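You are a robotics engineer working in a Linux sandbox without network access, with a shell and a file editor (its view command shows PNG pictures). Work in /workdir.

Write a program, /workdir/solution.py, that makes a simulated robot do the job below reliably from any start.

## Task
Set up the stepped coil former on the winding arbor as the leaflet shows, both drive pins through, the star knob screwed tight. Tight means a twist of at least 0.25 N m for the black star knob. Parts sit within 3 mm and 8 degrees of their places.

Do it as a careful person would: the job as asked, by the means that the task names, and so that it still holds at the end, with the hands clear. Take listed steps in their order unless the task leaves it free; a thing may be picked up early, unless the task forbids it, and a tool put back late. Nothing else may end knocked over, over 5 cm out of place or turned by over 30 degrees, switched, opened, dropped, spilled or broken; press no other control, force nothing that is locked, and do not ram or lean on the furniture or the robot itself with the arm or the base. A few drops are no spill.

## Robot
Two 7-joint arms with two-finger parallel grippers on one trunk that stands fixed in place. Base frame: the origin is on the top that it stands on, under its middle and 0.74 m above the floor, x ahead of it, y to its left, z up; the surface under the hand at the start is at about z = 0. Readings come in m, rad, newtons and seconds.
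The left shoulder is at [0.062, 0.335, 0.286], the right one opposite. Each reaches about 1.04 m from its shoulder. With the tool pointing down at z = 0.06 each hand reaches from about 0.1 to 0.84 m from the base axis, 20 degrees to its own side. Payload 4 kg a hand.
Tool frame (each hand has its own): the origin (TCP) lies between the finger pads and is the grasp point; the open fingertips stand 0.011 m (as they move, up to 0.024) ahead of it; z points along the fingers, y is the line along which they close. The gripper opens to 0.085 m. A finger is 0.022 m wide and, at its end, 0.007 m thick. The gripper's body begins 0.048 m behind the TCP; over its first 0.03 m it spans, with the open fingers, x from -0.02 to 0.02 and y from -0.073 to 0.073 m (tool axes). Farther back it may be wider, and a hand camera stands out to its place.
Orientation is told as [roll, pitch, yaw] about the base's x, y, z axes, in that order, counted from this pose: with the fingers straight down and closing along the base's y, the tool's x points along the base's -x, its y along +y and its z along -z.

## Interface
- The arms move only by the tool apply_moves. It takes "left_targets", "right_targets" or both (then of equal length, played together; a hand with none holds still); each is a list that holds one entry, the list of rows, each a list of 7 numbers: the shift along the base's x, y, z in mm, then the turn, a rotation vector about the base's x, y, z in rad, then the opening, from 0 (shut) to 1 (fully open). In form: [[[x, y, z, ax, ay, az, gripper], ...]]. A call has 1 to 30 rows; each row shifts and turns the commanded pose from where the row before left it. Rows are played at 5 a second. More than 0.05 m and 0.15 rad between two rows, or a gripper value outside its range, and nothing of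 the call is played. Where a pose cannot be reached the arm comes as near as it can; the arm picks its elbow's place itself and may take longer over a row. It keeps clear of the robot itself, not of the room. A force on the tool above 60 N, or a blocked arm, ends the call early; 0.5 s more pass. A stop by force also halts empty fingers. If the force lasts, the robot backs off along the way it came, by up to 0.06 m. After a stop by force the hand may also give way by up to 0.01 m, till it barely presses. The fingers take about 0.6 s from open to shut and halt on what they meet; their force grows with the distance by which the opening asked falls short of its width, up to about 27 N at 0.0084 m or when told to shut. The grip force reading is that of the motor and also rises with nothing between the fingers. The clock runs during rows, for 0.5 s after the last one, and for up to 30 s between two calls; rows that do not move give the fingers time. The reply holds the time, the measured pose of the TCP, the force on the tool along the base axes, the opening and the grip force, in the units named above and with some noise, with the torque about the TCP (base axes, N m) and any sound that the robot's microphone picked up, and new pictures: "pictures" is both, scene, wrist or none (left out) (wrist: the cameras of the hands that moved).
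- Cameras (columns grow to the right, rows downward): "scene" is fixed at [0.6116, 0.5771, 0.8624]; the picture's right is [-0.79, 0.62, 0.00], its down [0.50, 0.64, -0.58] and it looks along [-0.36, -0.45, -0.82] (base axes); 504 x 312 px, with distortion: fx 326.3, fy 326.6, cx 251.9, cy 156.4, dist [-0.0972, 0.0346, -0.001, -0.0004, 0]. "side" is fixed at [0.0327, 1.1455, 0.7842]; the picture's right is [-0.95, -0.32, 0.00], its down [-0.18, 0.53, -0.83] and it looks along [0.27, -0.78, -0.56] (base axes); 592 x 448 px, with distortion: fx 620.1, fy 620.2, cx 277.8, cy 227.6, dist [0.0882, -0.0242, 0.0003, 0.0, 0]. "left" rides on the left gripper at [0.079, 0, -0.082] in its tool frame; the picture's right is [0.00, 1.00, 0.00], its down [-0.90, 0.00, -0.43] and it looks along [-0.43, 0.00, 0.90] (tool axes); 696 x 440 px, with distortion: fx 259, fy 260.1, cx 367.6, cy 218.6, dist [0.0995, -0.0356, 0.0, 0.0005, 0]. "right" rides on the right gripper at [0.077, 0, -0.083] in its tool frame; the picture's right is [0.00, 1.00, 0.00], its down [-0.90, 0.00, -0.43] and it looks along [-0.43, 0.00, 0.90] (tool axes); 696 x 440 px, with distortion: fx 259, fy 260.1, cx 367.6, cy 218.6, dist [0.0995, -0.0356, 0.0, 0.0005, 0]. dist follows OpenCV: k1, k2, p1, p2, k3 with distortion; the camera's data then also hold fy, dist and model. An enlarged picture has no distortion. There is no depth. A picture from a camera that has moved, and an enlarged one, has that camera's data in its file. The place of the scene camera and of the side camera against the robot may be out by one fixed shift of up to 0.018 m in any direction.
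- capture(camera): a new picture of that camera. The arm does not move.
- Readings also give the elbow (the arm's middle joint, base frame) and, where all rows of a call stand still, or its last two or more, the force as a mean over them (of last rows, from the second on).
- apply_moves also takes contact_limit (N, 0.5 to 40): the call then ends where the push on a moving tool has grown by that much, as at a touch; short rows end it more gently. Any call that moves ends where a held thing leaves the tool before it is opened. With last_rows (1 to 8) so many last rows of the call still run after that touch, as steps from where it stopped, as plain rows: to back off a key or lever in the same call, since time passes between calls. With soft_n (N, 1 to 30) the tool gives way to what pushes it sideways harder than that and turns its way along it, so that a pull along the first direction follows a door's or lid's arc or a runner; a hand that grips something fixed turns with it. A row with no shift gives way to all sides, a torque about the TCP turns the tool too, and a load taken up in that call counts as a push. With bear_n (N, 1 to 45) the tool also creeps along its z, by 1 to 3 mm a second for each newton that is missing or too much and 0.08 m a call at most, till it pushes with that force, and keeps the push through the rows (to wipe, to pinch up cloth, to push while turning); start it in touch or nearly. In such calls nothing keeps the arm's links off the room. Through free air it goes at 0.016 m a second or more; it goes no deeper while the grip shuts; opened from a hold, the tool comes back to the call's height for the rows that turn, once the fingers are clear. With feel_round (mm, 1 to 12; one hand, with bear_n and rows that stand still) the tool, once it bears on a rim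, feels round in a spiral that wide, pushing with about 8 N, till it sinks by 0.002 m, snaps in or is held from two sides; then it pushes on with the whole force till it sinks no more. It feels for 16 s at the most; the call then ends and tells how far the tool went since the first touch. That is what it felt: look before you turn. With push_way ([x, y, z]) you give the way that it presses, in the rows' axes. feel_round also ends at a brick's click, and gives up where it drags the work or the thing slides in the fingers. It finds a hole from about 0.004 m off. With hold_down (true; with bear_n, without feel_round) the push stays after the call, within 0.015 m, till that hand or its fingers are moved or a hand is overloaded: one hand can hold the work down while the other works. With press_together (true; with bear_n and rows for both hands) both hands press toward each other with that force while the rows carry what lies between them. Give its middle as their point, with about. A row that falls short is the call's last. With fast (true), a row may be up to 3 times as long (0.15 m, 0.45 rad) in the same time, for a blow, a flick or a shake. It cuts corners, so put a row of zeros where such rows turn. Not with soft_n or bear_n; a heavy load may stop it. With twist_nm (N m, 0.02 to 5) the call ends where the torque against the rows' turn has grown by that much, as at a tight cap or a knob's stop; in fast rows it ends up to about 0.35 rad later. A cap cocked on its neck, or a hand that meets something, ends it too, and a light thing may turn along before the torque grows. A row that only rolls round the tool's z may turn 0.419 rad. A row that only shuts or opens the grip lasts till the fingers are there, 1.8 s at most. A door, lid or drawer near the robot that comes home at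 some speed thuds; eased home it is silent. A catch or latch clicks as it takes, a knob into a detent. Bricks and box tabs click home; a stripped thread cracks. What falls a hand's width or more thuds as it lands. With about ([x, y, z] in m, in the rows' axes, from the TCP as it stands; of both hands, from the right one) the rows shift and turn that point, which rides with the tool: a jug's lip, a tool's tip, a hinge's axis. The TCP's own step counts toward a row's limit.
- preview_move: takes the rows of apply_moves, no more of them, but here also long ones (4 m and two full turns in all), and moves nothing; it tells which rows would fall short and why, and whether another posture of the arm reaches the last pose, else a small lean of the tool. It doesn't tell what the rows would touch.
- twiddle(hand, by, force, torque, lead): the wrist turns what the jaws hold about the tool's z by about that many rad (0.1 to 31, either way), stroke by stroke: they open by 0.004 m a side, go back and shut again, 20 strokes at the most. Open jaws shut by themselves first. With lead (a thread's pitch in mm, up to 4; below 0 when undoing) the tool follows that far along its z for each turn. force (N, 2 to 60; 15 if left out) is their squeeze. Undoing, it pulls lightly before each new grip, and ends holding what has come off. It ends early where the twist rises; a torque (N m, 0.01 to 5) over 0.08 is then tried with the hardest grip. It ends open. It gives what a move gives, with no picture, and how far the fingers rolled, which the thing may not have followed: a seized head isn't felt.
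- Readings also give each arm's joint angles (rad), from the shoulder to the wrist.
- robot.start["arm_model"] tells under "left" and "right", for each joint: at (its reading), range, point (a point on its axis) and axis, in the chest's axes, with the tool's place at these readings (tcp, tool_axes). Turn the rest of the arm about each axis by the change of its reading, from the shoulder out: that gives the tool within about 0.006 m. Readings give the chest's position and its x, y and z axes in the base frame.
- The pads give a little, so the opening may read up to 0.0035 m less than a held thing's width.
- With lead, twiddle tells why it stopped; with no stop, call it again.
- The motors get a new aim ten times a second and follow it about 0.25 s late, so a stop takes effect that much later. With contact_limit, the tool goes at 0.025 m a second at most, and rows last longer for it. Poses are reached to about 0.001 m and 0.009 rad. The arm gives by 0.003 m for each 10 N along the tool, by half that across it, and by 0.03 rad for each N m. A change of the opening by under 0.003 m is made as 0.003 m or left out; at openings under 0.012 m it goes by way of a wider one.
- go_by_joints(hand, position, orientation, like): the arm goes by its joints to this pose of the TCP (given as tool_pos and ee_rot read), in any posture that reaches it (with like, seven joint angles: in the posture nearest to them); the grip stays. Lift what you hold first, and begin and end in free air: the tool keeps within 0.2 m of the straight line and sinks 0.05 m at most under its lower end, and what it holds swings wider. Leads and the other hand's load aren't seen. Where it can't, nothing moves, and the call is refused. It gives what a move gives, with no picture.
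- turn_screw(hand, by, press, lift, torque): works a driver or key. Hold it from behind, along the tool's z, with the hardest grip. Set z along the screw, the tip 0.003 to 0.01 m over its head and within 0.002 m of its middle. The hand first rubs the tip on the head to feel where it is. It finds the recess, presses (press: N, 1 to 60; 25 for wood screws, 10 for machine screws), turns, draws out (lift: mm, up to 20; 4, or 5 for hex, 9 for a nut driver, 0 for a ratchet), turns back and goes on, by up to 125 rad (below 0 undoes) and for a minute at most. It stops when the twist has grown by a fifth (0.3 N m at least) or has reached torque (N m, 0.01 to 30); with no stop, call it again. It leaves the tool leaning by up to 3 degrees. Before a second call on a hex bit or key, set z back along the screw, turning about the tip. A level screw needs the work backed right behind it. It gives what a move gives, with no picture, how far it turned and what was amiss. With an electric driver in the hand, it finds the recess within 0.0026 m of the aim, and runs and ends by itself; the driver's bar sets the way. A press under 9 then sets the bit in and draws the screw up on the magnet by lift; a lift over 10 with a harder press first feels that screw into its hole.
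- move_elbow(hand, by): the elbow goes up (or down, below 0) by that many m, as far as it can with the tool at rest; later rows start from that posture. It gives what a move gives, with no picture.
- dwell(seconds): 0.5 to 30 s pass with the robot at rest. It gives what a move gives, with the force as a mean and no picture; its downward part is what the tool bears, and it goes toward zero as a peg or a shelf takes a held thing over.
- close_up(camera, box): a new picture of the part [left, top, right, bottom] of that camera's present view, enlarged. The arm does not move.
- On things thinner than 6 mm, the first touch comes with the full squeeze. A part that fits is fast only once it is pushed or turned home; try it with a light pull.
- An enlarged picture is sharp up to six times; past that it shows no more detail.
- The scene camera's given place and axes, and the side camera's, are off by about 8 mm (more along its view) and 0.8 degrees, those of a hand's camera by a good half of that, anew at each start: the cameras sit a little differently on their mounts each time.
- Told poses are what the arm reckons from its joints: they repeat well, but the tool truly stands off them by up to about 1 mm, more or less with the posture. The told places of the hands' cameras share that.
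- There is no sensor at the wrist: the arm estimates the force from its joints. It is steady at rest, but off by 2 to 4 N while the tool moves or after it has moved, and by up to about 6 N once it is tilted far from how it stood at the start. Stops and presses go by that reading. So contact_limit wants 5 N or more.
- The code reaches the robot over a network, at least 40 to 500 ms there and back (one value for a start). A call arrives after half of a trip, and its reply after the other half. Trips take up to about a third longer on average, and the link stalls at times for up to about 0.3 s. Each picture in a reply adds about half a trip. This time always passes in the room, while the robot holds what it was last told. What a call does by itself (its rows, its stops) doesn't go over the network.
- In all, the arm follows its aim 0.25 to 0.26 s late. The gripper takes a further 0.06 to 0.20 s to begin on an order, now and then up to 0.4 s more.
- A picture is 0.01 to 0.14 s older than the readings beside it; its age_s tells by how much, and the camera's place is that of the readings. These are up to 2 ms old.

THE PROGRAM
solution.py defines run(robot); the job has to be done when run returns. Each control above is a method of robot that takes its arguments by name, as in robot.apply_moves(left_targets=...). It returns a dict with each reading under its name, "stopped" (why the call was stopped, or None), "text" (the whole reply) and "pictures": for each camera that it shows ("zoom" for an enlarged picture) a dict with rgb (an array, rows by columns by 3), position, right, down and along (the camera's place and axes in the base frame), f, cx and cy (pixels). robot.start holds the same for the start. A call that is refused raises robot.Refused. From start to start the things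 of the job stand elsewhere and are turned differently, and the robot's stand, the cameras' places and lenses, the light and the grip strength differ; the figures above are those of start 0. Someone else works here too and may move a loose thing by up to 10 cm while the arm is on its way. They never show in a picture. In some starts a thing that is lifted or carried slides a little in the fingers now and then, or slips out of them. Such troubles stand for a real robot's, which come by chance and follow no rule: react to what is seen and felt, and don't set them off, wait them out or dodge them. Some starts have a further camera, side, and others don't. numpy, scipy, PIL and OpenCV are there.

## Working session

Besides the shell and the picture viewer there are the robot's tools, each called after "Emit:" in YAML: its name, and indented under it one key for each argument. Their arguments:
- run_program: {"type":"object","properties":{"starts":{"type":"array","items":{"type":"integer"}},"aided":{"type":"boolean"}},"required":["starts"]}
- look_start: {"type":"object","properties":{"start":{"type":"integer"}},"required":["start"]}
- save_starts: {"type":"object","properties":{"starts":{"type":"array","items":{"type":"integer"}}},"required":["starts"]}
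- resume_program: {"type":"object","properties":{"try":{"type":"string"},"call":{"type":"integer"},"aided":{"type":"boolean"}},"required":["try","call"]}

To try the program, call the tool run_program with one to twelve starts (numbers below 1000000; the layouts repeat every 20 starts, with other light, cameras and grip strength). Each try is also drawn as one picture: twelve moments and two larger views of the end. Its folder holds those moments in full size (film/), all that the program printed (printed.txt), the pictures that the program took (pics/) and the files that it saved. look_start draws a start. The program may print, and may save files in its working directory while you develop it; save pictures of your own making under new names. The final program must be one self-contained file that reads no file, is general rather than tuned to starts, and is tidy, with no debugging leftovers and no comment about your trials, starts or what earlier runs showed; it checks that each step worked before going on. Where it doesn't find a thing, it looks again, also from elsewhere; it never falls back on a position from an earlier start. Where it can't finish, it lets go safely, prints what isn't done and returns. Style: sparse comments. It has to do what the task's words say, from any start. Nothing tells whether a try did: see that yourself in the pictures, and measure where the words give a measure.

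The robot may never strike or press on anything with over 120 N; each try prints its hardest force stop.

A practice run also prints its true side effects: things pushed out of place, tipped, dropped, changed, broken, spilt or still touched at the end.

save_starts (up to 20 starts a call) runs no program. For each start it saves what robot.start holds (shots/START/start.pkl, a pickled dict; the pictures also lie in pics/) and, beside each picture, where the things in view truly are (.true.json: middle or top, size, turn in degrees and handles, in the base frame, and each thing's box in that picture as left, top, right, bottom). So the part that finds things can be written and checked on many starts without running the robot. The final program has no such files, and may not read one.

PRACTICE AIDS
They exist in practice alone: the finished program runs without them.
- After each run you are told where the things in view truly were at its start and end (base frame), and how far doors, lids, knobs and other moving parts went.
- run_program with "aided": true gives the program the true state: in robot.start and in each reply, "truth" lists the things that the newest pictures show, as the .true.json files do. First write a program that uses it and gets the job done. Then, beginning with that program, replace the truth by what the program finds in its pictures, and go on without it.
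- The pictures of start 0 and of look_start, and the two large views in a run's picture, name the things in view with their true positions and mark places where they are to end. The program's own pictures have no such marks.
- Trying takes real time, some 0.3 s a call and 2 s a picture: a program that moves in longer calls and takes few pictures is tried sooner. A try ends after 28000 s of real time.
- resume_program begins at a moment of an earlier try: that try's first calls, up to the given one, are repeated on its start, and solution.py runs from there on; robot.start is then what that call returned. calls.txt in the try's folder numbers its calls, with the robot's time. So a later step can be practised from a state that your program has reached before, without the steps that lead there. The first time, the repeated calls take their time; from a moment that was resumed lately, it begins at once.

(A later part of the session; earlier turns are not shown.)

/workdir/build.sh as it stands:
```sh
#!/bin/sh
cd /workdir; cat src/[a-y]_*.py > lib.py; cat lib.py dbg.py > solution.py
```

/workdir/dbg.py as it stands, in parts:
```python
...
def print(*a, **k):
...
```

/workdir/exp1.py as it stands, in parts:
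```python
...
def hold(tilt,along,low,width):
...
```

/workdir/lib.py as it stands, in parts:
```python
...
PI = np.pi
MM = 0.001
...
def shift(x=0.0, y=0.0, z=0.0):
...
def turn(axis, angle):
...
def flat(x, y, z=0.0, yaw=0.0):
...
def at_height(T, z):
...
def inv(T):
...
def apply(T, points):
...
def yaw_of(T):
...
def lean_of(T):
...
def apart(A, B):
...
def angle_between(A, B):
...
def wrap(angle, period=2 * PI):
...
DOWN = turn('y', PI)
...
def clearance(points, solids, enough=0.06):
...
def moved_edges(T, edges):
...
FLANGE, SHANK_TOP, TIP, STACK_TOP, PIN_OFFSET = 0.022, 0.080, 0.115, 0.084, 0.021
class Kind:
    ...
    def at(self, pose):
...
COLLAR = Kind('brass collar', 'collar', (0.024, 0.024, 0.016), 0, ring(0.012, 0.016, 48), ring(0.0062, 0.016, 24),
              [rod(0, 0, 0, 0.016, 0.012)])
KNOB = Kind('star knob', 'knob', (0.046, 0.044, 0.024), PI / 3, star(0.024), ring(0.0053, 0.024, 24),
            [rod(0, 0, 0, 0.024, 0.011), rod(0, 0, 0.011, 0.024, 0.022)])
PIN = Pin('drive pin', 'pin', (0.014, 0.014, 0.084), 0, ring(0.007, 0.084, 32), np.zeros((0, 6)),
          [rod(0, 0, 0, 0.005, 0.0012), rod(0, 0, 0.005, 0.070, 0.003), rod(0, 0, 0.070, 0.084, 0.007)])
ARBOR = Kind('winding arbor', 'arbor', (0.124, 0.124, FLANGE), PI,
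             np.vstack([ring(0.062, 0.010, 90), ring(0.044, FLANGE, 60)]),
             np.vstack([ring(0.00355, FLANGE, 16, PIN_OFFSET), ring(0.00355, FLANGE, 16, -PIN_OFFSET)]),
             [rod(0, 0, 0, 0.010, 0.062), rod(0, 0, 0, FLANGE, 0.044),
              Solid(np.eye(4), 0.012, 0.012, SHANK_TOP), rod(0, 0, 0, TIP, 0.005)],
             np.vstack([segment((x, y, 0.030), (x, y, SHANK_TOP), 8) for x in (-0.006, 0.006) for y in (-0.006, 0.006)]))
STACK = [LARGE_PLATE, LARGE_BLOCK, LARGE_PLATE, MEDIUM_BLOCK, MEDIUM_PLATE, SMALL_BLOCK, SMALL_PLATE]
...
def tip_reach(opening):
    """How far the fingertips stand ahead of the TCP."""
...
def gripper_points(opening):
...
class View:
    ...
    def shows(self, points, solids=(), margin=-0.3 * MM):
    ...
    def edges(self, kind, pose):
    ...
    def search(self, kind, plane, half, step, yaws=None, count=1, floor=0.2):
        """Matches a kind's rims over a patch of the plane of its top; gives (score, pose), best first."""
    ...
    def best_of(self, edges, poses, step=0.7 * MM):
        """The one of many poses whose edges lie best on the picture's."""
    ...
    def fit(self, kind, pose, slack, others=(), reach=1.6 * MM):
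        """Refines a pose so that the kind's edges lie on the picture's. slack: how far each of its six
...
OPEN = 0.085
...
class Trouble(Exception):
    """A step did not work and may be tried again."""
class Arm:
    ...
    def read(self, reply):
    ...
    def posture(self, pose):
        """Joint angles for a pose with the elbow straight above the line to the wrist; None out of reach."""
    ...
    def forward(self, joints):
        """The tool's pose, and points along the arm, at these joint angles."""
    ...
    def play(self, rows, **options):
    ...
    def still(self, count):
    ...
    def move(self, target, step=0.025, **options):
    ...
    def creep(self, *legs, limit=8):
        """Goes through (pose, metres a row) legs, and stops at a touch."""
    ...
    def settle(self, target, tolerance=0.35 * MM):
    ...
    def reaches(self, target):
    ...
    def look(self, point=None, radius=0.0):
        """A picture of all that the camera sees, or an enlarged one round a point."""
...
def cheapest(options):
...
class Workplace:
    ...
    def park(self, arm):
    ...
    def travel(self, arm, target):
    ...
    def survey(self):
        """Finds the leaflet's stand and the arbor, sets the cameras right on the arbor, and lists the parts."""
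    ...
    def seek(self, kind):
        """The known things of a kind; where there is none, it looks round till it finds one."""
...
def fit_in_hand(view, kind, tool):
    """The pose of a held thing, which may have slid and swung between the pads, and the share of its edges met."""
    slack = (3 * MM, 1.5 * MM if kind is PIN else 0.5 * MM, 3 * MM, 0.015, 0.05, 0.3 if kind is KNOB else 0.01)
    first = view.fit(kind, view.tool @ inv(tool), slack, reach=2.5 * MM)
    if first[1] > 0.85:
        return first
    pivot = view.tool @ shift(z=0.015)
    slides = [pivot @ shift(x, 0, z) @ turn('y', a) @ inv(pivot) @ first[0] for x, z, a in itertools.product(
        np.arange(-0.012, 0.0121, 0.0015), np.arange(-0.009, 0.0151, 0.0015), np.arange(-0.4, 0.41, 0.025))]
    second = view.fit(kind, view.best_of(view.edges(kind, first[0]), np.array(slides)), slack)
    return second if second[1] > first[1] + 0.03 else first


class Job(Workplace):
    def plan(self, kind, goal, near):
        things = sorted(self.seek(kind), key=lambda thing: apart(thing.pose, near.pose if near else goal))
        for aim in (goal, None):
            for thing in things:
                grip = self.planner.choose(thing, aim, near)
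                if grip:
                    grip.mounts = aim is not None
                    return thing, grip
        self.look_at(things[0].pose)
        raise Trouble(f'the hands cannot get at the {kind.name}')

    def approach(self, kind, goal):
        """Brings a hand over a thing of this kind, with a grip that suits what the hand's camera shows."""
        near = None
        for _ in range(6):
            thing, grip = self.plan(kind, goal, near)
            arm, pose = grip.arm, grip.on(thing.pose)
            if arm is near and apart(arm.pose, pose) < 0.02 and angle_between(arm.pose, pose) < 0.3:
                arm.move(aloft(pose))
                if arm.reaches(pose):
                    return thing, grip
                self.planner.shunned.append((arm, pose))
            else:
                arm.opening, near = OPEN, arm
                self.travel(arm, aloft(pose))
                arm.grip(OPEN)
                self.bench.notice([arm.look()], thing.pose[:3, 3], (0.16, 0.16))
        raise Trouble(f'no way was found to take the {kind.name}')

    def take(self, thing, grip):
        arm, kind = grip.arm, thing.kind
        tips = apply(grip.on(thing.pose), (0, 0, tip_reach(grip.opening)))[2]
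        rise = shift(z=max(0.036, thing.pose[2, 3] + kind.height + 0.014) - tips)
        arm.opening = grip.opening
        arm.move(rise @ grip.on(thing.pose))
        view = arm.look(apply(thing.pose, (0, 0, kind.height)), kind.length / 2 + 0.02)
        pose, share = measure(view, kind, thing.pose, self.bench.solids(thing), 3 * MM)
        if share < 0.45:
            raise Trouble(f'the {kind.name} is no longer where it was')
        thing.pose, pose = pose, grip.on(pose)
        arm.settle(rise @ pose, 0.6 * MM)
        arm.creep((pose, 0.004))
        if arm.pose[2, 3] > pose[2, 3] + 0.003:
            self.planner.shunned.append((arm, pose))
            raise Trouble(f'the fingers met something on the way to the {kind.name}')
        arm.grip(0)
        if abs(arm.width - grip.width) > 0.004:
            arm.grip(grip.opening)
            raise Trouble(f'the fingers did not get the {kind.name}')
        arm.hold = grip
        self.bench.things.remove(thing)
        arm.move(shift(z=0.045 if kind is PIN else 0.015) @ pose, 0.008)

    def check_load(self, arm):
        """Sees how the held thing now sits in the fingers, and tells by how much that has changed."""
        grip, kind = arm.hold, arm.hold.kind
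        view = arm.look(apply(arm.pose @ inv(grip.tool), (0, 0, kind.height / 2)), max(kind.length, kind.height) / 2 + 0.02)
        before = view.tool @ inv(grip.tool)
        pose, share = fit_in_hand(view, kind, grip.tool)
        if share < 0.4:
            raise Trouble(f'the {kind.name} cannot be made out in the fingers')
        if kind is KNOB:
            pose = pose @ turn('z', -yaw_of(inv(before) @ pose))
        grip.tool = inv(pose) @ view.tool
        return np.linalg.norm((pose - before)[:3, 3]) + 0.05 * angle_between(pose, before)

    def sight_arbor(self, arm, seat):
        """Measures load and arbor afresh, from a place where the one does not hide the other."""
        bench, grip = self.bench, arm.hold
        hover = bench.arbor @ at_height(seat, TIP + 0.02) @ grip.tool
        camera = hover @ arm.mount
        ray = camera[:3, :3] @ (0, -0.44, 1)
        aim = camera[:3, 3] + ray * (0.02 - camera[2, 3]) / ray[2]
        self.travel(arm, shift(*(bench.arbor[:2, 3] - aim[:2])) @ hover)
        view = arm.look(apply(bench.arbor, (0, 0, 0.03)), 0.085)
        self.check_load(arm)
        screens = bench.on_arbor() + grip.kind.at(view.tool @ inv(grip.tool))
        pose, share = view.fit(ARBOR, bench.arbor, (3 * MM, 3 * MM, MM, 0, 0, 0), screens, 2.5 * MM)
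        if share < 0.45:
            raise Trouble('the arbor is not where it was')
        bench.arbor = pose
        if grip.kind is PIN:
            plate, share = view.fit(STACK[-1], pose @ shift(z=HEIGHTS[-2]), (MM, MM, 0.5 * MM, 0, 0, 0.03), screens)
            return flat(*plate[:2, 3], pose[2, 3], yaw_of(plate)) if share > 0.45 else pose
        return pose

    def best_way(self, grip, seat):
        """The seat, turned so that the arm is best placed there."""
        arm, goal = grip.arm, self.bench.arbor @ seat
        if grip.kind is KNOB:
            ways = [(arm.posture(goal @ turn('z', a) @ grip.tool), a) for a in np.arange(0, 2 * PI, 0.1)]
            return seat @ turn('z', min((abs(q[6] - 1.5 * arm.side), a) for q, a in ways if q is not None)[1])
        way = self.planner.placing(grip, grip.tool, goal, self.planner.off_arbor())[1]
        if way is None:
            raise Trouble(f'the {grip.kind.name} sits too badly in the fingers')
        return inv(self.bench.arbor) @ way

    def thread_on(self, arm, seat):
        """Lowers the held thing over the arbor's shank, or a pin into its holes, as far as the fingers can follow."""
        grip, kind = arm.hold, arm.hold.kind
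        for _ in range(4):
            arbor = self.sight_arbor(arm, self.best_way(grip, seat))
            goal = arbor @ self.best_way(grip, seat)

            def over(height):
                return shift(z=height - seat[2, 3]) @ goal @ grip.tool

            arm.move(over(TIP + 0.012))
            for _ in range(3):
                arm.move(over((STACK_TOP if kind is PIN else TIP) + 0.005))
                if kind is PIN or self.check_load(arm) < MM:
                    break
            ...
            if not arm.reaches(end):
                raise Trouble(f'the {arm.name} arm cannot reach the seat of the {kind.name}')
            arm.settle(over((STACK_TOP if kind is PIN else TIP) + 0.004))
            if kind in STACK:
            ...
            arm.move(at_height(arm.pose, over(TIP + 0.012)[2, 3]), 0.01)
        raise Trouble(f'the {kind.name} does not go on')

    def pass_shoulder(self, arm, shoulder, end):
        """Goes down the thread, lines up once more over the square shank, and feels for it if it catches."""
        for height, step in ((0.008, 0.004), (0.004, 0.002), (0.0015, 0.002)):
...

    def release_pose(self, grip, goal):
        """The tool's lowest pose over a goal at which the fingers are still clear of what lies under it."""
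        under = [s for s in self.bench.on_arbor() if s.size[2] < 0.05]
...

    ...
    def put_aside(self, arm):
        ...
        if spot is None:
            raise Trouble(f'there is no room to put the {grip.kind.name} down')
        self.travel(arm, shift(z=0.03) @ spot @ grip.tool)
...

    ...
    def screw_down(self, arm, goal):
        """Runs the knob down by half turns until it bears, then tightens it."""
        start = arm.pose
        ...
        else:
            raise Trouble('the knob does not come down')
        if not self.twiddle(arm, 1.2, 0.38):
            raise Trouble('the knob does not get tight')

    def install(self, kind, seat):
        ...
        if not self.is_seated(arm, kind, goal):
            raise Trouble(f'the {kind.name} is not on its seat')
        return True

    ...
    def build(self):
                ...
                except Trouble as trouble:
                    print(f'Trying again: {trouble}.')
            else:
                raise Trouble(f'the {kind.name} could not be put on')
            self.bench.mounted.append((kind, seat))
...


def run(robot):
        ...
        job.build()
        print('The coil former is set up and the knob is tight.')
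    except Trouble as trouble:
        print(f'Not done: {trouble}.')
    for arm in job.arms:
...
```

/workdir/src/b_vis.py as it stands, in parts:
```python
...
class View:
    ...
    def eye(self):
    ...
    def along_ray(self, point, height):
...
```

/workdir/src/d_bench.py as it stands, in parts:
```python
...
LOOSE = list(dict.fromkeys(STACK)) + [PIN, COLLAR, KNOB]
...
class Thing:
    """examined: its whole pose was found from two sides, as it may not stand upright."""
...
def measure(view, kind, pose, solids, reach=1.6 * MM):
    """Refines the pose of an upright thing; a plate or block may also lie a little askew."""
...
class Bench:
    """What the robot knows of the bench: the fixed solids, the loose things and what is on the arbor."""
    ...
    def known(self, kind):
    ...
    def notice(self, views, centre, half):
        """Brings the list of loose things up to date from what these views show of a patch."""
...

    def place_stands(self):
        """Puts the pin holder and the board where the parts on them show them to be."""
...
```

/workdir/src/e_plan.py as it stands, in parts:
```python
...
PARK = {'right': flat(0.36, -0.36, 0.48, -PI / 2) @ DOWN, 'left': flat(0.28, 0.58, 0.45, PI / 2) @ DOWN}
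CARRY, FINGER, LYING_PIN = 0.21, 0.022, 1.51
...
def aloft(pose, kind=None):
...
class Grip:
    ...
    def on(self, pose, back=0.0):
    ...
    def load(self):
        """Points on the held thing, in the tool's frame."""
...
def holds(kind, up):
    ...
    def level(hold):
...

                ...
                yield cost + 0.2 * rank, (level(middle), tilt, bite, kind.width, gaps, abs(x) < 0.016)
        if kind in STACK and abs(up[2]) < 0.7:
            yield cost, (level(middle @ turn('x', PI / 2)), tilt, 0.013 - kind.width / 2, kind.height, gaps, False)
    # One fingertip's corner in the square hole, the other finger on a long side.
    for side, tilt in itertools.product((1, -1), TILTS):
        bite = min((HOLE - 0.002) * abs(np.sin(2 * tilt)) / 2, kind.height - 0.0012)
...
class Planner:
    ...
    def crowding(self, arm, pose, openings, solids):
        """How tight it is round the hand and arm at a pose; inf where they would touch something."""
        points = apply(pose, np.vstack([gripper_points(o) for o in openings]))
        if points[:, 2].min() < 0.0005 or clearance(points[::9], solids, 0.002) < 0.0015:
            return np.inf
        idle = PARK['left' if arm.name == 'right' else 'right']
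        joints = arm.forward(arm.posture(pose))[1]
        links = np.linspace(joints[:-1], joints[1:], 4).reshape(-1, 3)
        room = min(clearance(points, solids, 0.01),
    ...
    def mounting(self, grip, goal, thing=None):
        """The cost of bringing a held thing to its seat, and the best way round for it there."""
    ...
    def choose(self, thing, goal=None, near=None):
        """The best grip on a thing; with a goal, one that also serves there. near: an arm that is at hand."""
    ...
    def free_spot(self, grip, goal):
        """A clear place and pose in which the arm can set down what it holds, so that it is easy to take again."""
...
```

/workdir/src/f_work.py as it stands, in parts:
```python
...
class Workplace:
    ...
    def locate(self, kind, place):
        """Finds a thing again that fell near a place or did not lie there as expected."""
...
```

```bash
cd /workdir && python - <<'E'
def sub(path, a, b):
    s=open(path).read(); assert a in s, (path,a); open(path,'w').write(s.replace(a,b,1))
sub('src/e_plan.py','''        if kind in STACK and abs(up[2]) < 0.7:
            yield cost, (level(middle @ turn('x', PI / 2)), tilt, 0.013 - kind.width / 2, kind.height, gaps, False)
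''','''        if kind in STACK and abs(up[2]) < 0.7:
            for roll in (PI / 2, -PI / 2):
                yield cost, (level(middle @ turn('x', roll)), tilt, 0.013 - kind.width / 2, kind.height, gaps, False)
''')
sub('src/e_plan.py','''        points = apply(pose, np.vstack([gripper_points(o) for o in openings]))
        if points[:, 2].min() < 0.0005 or clearance(points[::9], solids, 0.002) < 0.0015:
            return np.inf
        idle = PARK['left' if arm.name == 'right' else 'right']
        joints = arm.forward(arm.posture(pose))[1]
''','''        points, posture = apply(pose, np.vstack([gripper_points(o) for o in openings])), arm.posture(pose)
        if posture is None or points[:, 2].min() < 0.0005 or clearance(points[::9], solids, 0.002) < 0.0015:
            return np.inf
        idle = PARK['left' if arm.name == 'right' else 'right']
        joints = arm.forward(posture)[1]
''')
E
cat > src/g_job.py <<'E'


# ---------------------------------------------------------------- the job

COLLAR_SEAT, KNOB_SEAT, PIN_SEAT, THREAD_START, PITCH = STACK_TOP, 0.100, 0.014, 0.1095, 1.5
HEIGHTS = FLANGE + np.cumsum([0] + [kind.height for kind in STACK])
STEPS = ([(kind, shift(z=z)) for kind, z in zip(STACK, HEIGHTS)]
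         + [(PIN, shift(x, 0, PIN_SEAT)) for x in (PIN_OFFSET, -PIN_OFFSET)]
         + [(COLLAR, shift(z=COLLAR_SEAT)), (KNOB, shift(z=KNOB_SEAT))])
ATTEMPTS = 16


def fit_in_hand(view, kind, tool):
    """The pose of a held thing, which may have slid and swung between the pads, and the share of its edges met."""
    slack = (3 * MM, 1.5 * MM if kind is PIN else 0.5 * MM, 3 * MM, 0.015, 0.05, 0.3 if kind is KNOB else 0.01)
    first = fit([view], kind, view.tool @ inv(tool), slack, reach=2.5 * MM)
    if first[1] > 0.85:
        return first
    pivot = view.tool @ shift(z=0.015)
    slides = [pivot @ shift(x, 0, z) @ turn('y', a) @ inv(pivot) @ first[0] for x, z, a in itertools.product(
        np.arange(-0.012, 0.0121, 0.0015), np.arange(-0.009, 0.0151, 0.0015), np.arange(-0.4, 0.41, 0.025))]
    second = fit([view], kind, view.best_of(view.edges(kind, first[0]), np.array(slides)), slack)
    return second if second[1] > first[1] + 0.03 else first


def in_place(kind, pose, goal):
    turned = kind in STACK and abs(wrap(yaw_of(pose) - yaw_of(goal), PI)) > 0.1
    return np.linalg.norm(apply(pose - goal, kind.middle)) < 0.0025 and lean_of(pose) < 0.07 and not turned


class Job(Workplace):
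    def plan(self, kind, goal, near):
        things = sorted(self.seek(kind), key=lambda thing: (not thing.examined, apart(thing.pose, near.pose if near else goal)))
        for thing, aim in itertools.product(things, (goal, None)):
            grip = self.planner.choose(thing, aim, near)
            if grip:
                grip.mounts = aim is not None
                return thing, grip
        self.planner.shunned.clear()
        raise Trouble(f'the hands cannot get at the {kind.name}', things[0].place)

    def approach(self, kind, goal):
        """Brings a hand over a thing of this kind, with a grip that suits what the hand's camera shows."""
        near = None
        for _ in range(6):
            thing, grip = self.plan(kind, goal, near)
            arm, pose = grip.arm, grip.on(thing.pose)
            if arm is near and apart(arm.pose, pose) < 0.02 and angle_between(arm.pose, pose) < 0.3:
                arm.move(aloft(pose))
                if arm.reaches(pose):
                    return thing, grip
                self.planner.shunned.append((arm, pose))
            else:
                arm.opening, near = OPEN, arm
                self.travel(arm, aloft(pose))
                arm.grip(OPEN)
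                self.bench.notice([arm.look()], thing.place, (0.16, 0.16))
        raise Trouble(f'no way was found to take the {kind.name}')

    def confirm(self, arm, thing):
        """Measures a thing once more from just above it."""
        kind, place, solids = thing.kind, thing.place, self.bench.solids(thing)
        if thing.examined:
            view = arm.look(apply(thing.pose, (0, 0, kind.height / 2)), kind.span / 2 + 0.02)
            slack = (MM, MM, MM, 0.01, 0.01, 0.01 if kind.period else 0)
            pose, share = fit([view], kind, thing.pose, slack, solids, 2 * MM, True)
            middle = apply(pose, kind.middle)
            pose = shift(*view.along_ray(middle, place[2]) - middle) @ pose
        else:
            pose, share = measure(arm.look(place, kind.length / 2 + 0.02), kind, thing.pose, solids, 3 * MM)
        if share < (0.35 if thing.examined else 0.62) or angle_between(pose, thing.pose) > 0.12:
            raise Trouble(f'the {kind.name} does not lie as expected', place)
        thing.pose = pose

    def take(self, thing, grip):
        arm, kind, pose = grip.arm, thing.kind, grip.on(thing.pose)
        top = max(0.022, apply(thing.pose, kind.skin)[:, 2].max())
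        back = (top + 0.012 - apply(pose, gripper_points(grip.opening))[:, 2].min()) / (grip.on(thing.pose, 1) - pose)[2, 3]
        arm.opening = grip.opening
        arm.move(grip.on(thing.pose, back))
        self.confirm(arm, thing)
        pose = grip.on(thing.pose)
        arm.settle(grip.on(thing.pose, back), 0.6 * MM)
        arm.creep((pose, 0.004))
        if arm.pose[2, 3] > pose[2, 3] + 0.002:
            self.planner.shunned.append((arm, pose))
            raise Trouble(f'the fingers met something on the way to the {kind.name}', thing.place)
        if arm.stopped:
            arm.move(shift(z=MM) @ arm.pose)
        arm.grip(0)
        if abs(arm.width - grip.width) > 0.004:
            arm.grip(grip.opening)
            self.planner.shunned.append((arm, pose))
            raise Trouble(f'the fingers did not get the {kind.name}', thing.place)
        arm.hold = grip
        self.bench.things.remove(thing)

    def lift(self, arm, thing):
        """Draws what was just gripped clear of whatever it stands in or hangs on."""
        on_arbor = apart(thing.pose, self.bench.arbor) < 0.03
        rise = TIP + 0.005 - thing.pose[2, 3] if on_arbor else 0.045 if thing.kind is PIN else 0.015
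        arm.creep((arm.hold.on(thing.pose, rise), 0.005), limit=12)
        if arm.stopped:
            arm.grip(arm.hold.opening)
            raise Trouble(f'the {thing.kind.name} does not come free', thing.place)

    def check_load(self, arm):
        """Sees how the held thing now sits in the fingers, and tells by how much that has changed."""
        grip, kind = arm.hold, arm.hold.kind
        view = arm.look(apply(arm.pose @ inv(grip.tool), (0, 0, kind.height / 2)), kind.span / 2 + 0.02)
        before = view.tool @ inv(grip.tool)
        pose, share = fit_in_hand(view, kind, grip.tool)
        if share < 0.4:
            raise Trouble(f'the {kind.name} cannot be made out in the fingers')
        if kind is KNOB:
            pose = pose @ turn('z', -yaw_of(inv(before) @ pose))
        grip.tool = inv(pose) @ view.tool
        if kind is KNOB and (apart(grip.tool, np.eye(4)) > 0.0025 or lean_of(grip.tool @ DOWN) > 0.05):
            raise Trouble('the knob is off the axis of the hand')
        return np.linalg.norm((pose - before)[:3, 3]) + 0.05 * angle_between(pose, before)

    def sight_arbor(self, arm, seat):
        """Measures load and arbor afresh, from a place where the one does not hide the other."""
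        bench, grip = self.bench, arm.hold
        for _ in range(3):
            hover = bench.arbor @ at_height(self.best_way(grip, seat), TIP + 0.02) @ grip.tool
            camera = hover @ arm.mount
            ray = camera[:3, :3] @ (0, -0.44, 1)
            aim = camera[:3, 3] + ray * (0.02 - camera[2, 3]) / ray[2]
            self.travel(arm, shift(*(bench.arbor[:2, 3] - aim[:2])) @ hover)
            view = arm.look(apply(bench.arbor, (0, 0, 0.03)), 0.085)
            self.check_load(arm)
            screens = bench.on_arbor() + grip.kind.at(view.tool @ inv(grip.tool))
            pose, share = fit([view], ARBOR, bench.arbor, (3 * MM, 3 * MM, MM, 0, 0, 0), screens, 2.5 * MM)
            if share > 0.45:
                break
            bench.refind_arbor(arm.look())
        else:
            raise Trouble('the arbor cannot be made out')
        bench.arbor = pose
        if grip.kind is PIN:
            plate, share = fit([view], STACK[-1], pose @ shift(z=HEIGHTS[-2]), (MM, MM, 0.5 * MM, 0, 0, 0.03), screens)
            return flat(*plate[:2, 3], pose[2, 3], yaw_of(plate)) if share > 0.45 else pose
        return pose

    def best_way(self, grip, seat):
        """The seat, turned so that the arm is best placed there."""
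        arm, goal = grip.arm, self.bench.arbor @ seat
        if grip.kind is KNOB:
            postures = [(arm.posture(goal @ turn('z', a) @ grip.tool), a) for a in np.arange(0, 2 * PI, 0.1)]
            ways = cheapest([(abs(q[6] - 1.5 * arm.side), goal @ turn('z', a)) for q, a in postures if q is not None])
        else:
            ways = [self.planner.mounting(grip, goal)]
        if not ways or ways[0][1] is None:
            raise Trouble(f'the {grip.kind.name} sits too badly in the fingers')
        return inv(self.bench.arbor) @ ways[0][1]

    def thread_on(self, arm, seat):
        """Lowers the held thing over the arbor's shank, or a pin into its holes, as far as the fingers can follow."""
        grip, kind = arm.hold, arm.hold.kind
        mouth = STACK_TOP if kind is PIN else TIP

        def over(height):
            return shift(z=height - seat[2, 3]) @ goal @ grip.tool

        for _ in range(4):
            goal = self.sight_arbor(arm, seat) @ self.best_way(grip, seat)
            arm.move(over(TIP + 0.012))
            for _ in range(3):
                arm.move(over(mouth + 0.005))
                if kind is PIN or self.check_load(arm) < MM:
                    break
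            end = over(THREAD_START) if kind is KNOB else self.release_pose(grip, goal)
            if not arm.reaches(end):
                raise Trouble(f'the {arm.name} arm cannot reach the seat of the {kind.name}')
            arm.settle(over(mouth + 0.004))
            if kind in STACK:
                self.pass_shoulder(arm, over(SHANK_TOP), end)
            else:
                arm.creep((at_height(end, arm.pose[2, 3] - 0.009), 0.0015), (end, 0.004))
            if arm.pose[2, 3] < end[2, 3] + 0.0025:
                return goal
            arm.move(at_height(arm.pose, over(TIP + 0.012)[2, 3]), 0.01)
        raise Trouble(f'the {kind.name} does not go on')

    def pass_shoulder(self, arm, shoulder, end):
        """Goes down the thread, lines up once more over the square shank, and feels for it if it catches."""
        for height, step in ((0.008, 0.004), (0.004, 0.002), (0.0015, 0.002)):
            arm.creep((shift(z=height) @ shoulder, step))
            if arm.stopped:
                return
        arm.creep((at_height(shoulder, max(end[2, 3], shoulder[2, 3] - 0.004)), 0.001))
        if arm.stopped and arm.pose[2, 3] > shoulder[2, 3] - 0.002:
            arm.play(arm.still(2), bear_n=7, feel_round=2, push_way=[0, 0, -1])
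        if end[2, 3] + 0.001 < arm.pose[2, 3] < shoulder[2, 3] - 0.002:
            arm.creep((end, 0.004))

    def release_pose(self, grip, goal):
        """The tool's lowest pose over a goal at which the fingers are still clear of what lies under it."""
        under = [s for s in self.bench.on_arbor() if s.size[2] < 0.05]
        points = apply(goal @ grip.tool, gripper_points(grip.width))
        lift = next((z for z in np.arange(0.0005, 0.016, 0.0005) if clearance(points + (0, 0, z), under) > MM), 0.016)
        return shift(z=lift) @ goal @ grip.tool

    def let_go(self, arm):
        arm.grip(arm.hold.width + 0.012 if arm.hold else arm.opening)
        arm.move(shift(z=0.02) @ arm.pose, 0.008)
        arm.move(at_height(arm.pose, max(0.17, arm.pose[2, 3])))

    def put_aside(self, arm, goal):
        """Sets the held thing down on the bench, as near to upright as the grip allows, and tells where."""
        grip = arm.hold
        spot = self.planner.free_spot(grip, goal)
        if spot is None:
            raise Trouble(f'there is no room to put the {grip.kind.name} down')
        self.travel(arm, shift(z=0.03) @ spot @ grip.tool)
        arm.creep((spot @ grip.tool, 0.004))
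        arm.grip(grip.width + min(0.012, max(grip.gaps)))
        arm.move(arm.pose @ shift(z=-0.035), 0.005)
        return apply(spot, grip.kind.middle)

    def is_seated(self, arm, kind, goal):
        arm.grip(OPEN)
        view = arm.look(apply(goal, (0, 0, kind.height)), kind.length / 2 + 0.025)
        pose = goal
        if kind is KNOB:
            pose = view.best_of(kind.edges, np.array([goal @ turn('z', a) for a in np.arange(0, kind.period, 0.04)]))
        pose, share = fit([view], kind, pose, (MM, MM, 4 * MM, 0.03, 0.03, 0.05 if kind.period else 0), self.bench.on_arbor())
        return share > 0.5 and in_place(kind, pose, goal)

    def twiddle(self, arm, by, torque):
        arm.hold = None
        arm.read(self.robot.twiddle(hand=arm.name, by=by, force=20, torque=torque, lead=PITCH))
        arm.opening = min(OPEN, float(arm.width))
        return bool(arm.stopped)

    def screw_down(self, arm):
        """Runs the knob down by half turns until it bears, then tightens it."""
        start, middle = arm.pose, self.bench.arbor[:3, 3]
        for _ in range(24):
            seated = self.twiddle(arm, 3.0, 0.15)
            arm.move(at_height(start, arm.pose[2, 3]))
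            if seated:
                break
        else:
            raise Trouble('the knob does not come down', middle)
        if not self.twiddle(arm, 1.2, 0.38):
            raise Trouble('the knob does not get tight', middle)

    def install(self, kind, seat):
        bench = self.bench
        goal = bench.arbor @ seat
        if kind is not KNOB and any(in_place(kind, thing.pose, goal) for thing in bench.known(kind)):
            bench.things = [thing for thing in bench.things if not in_place(thing.kind, thing.pose, goal)]
            return
        thing, grip = self.approach(kind, goal)
        self.take(thing, grip)
        arm = grip.arm
        if not (kind is KNOB and grip.mounts and apart(thing.pose, goal) < 0.003):
            self.lift(arm, thing)
            if not grip.mounts:
                raise Trouble(f'the {kind.name} had to be set down for a better grip', self.put_aside(arm, goal))
            goal = self.thread_on(arm, seat)
        if kind is KNOB:
            self.screw_down(arm)
        self.let_go(arm)
        if not self.is_seated(arm, kind, goal):
            raise Trouble(f'the {kind.name} is not on its seat', goal[:3, 3])

    def free_hands(self, goal):
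        """Takes both hands up and sets down what they hold; tells where, if anything."""
        place = None
        for arm in self.arms:
            if arm.hold:
                place = self.put_aside(arm, goal)
            if arm.pose[2, 3] < CARRY - 0.01:
                arm.move(aloft(arm.pose), 0.012)
        return place

    def do_step(self, kind, seat):
        lost = None
        for _ in range(ATTEMPTS):
            try:
                put = self.free_hands(self.bench.arbor @ seat)
                if put is not None or lost is not None:
                    self.locate(kind, lost if put is None else put)
                return self.install(kind, seat)
            except Trouble as trouble:
                print(f'Trying again: {trouble}.')
                lost = trouble.place
        raise Trouble(f'the {kind.name} could not be put on')

    def build(self):
        self.survey()
        for kind, seat in STEPS[len(self.bench.mounted):]:
            self.planner.shunned, self.searched = [], []
            self.do_step(kind, seat)
            self.bench.mounted.append((kind, seat))


def run(robot):
    job = Job(robot)
    try:
        job.build()
        print('The coil former is set up and the knob is tight.')
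    except Trouble as trouble:
        print(f'Not done: {trouble}.')
    try:
        job.free_hands(None)
        for arm in job.arms:
            job.park(arm)
    except Trouble as trouble:
        print(f'The hands are not withdrawn: {trouble}.')
E
python - <<'E'
def sub(path, a, b):
    s=open(path).read(); assert a in s, (path,a); open(path,'w').write(s.replace(a,b,1))
sub('/workdir/src/d_bench.py','''    def place_stands(self):''','''    def refind_arbor(self, view):
        """Finds the arbor after it was moved; its turn shows in what is uppermost on it."""
        for _, pose in view.search(ARBOR, flat(*self.arbor[:2, 3], FLANGE), (0.12, 0.12), MM, [yaw_of(self.arbor)]):
            kind, seat = ([(ARBOR, np.eye(4))] + self.mounted[:len(STACK)])[-1]
            turned = np.array([pose @ turn('z', yaw) for yaw in np.arange(-PI / 2, PI / 2, 0.01)])
            self.arbor = view.best_of(moved_edges(seat, kind.edges), turned)

    def place_stands(self):''')
E
sh build.sh; cat > t7.py <<'E'
from lib import *
import pickle,types,json,glob,time,sys
np.set_printoptions(precision=3,suppress=True,linewidth=170)
def world(s):
    st=pickle.load(open(f'shots/{s}/start.pkl','rb')); T={}
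    for f in glob.glob(f'shots/{s}/**/*.true.json',recursive=True):
        for t in json.load(open(f))['things']: T[t['name'],tuple(t['centre'])]=t
    T=list(T.values()); rob=types.SimpleNamespace(start=st); arms=[Arm(rob,'right'),Arm(rob,'left')]
    tp=lambda t: flat(*t['centre'][:2],max(0,t['foot_top_z'][0]),np.radians(t['yaw']))
    g=lambda n:[t for t in T if n in t['name']]
    t=g('leaflet')[0]; b=Bench(tp(g('arbor')[0]),flat(*t['centre'][:2],0,np.radians(t['yaw']+90))@shift(-.0965))
    b.things=[Thing(k,tp(t)) for k in LOOSE for t in g(k.name)]
    b.notice([],np.zeros(2),(0,0))
    return arms,b
def desc(g):
    if g is None: return 'NONE'
    T=g.tool; t=lean_of(T@DOWN)*(1 if T[2,0]>=-1e-6 else -1); tip=apply(T,(0,0,tip_reach(g.width)))
    return f'{g.arm.name[0]}{t:.2g}'+(f'@{tip[0]*1e3:.0f}' if abs(tip[0])>.002 else '')+(f'n{(g.opening-g.width)*1e3:.0f}' if g.opening-g.width<.019 else '')+('' if g.width==g.kind.width else 'T' if g.width==g.kind.height else 'H')
if __name__=='__main__':
  for s in range(20):
    arms,b=world(s); P=Planner(arms,b); o=[]; t0=time.time()
    for k,seat in STEPS:
        t=min((t for t in b.things if t.kind is k),key=lambda t:apart(t.pose,b.arbor))
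        g=P.choose(t,b.arbor@seat); m=''
        if g is None:
            g=P.choose(t); m='*'
            if g:
                b.things.remove(t); sp=P.free_spot(g,b.arbor@seat); t=Thing(k,at_height(sp,0)); b.things.append(t); m+=str(sp[:2,3])+('ok' if P.choose(t,b.arbor@seat) else 'BAD')
        o.append(desc(g)+m)
        b.things.remove(t); b.mounted.append((k,seat))
    print(s,' '.join(o),round(time.time()-t0,1))
E
python t7.py
```

```text
0 r0.42 r0.24@14 l0.42 l0 l0 l-0.7@-7 l0 r0 r0 r0 l0 9.6
1 r0.42 r0.33@3 l0.33 r0 l-0.33@8 r0 l0 r0 r0 l0 r0 3.5
2 r0.52@-8 r-0.2@-14 l0.42 l0.62@-7 r0.24@-7 r0n12 l0 r0 r0 r0 r0 4.8
3 r0.42 r0.33@3 r0.42 r-0.2 r0 r0 l0 r0 r0 r0 l0 3.3
4 l0.42 r0.33@3 l0.52@-8 r0 l0 r0 l0 r0 r0 r0 l0 2.9
5 r0.52@-8 r-0.2@-14 l0.42 r0 l0 r0 r0 r0 r0 r0 r0 3.8
6 r0.42 r0.33@3 l0.33 l0 r0.12@-3 r0 l0 r0 r0 r0 l0 3.4
7 l0.42 r0.33@3 l0.42 r0 l0 l0 l0 r0 r0 l0.42@-6 r0 4.2
8 r0.42 r0.33@3 l0.42 l0.62@-7n6H*[ 0.19 -0.03]ok l0 r0 l0 r0 r0 r0 r0 12.9
9 r0.42 l0.24@14 l0.33 r0 r0 l0 l0 r0 r0 r0 r0 4.2
10 r0.52@-8 l0.33@3 l0.52@-8 r0 l0 r0 l0 r0 r0 r0 r0 3.5
11 r0.52@-8 r0.33@3 l0.42 r0 l0.12@-3 l0 l0 r0 r0 r0 l0 2.9
12 l0.42 l0.42 l0.42 r-0.2 l0 l0 l0 r0 r0 r0 r0 3.9
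13 r0.52@-8 l0.33@3 l0.33 r0 r0.33@-8 r0 l0 r0 r0 l0 r0 3.9
14 r0.52@-8 r0.33@3 r0.52@-8 r0 r0 r0 r0 r0 r0 r0 r0 3.3
15 r0.52@-8 r0.33@3 r0.52@-8 r0 r0 r0 l0 r0 r0 r0 r0 3.6
16 r0.52@-8 r0.33@3 l0.42 r0 r0 l0 r0 r0 r0 r0 r0 3.7
17 l0.42 l0.33@3 l0.42 r-0.2 l0 r0 l0 r0 r0 l-0.2 r0 3.6
18 r0.42 r0.33@3 r0.42 r0 r0 r0 l0 r0 r0 r0 l0 3.7
19 r0.52@-8 r0.33@3 l0.33 l0 r0 r-0.58@7 l0 r0 r0 l0 r0 4.5
```

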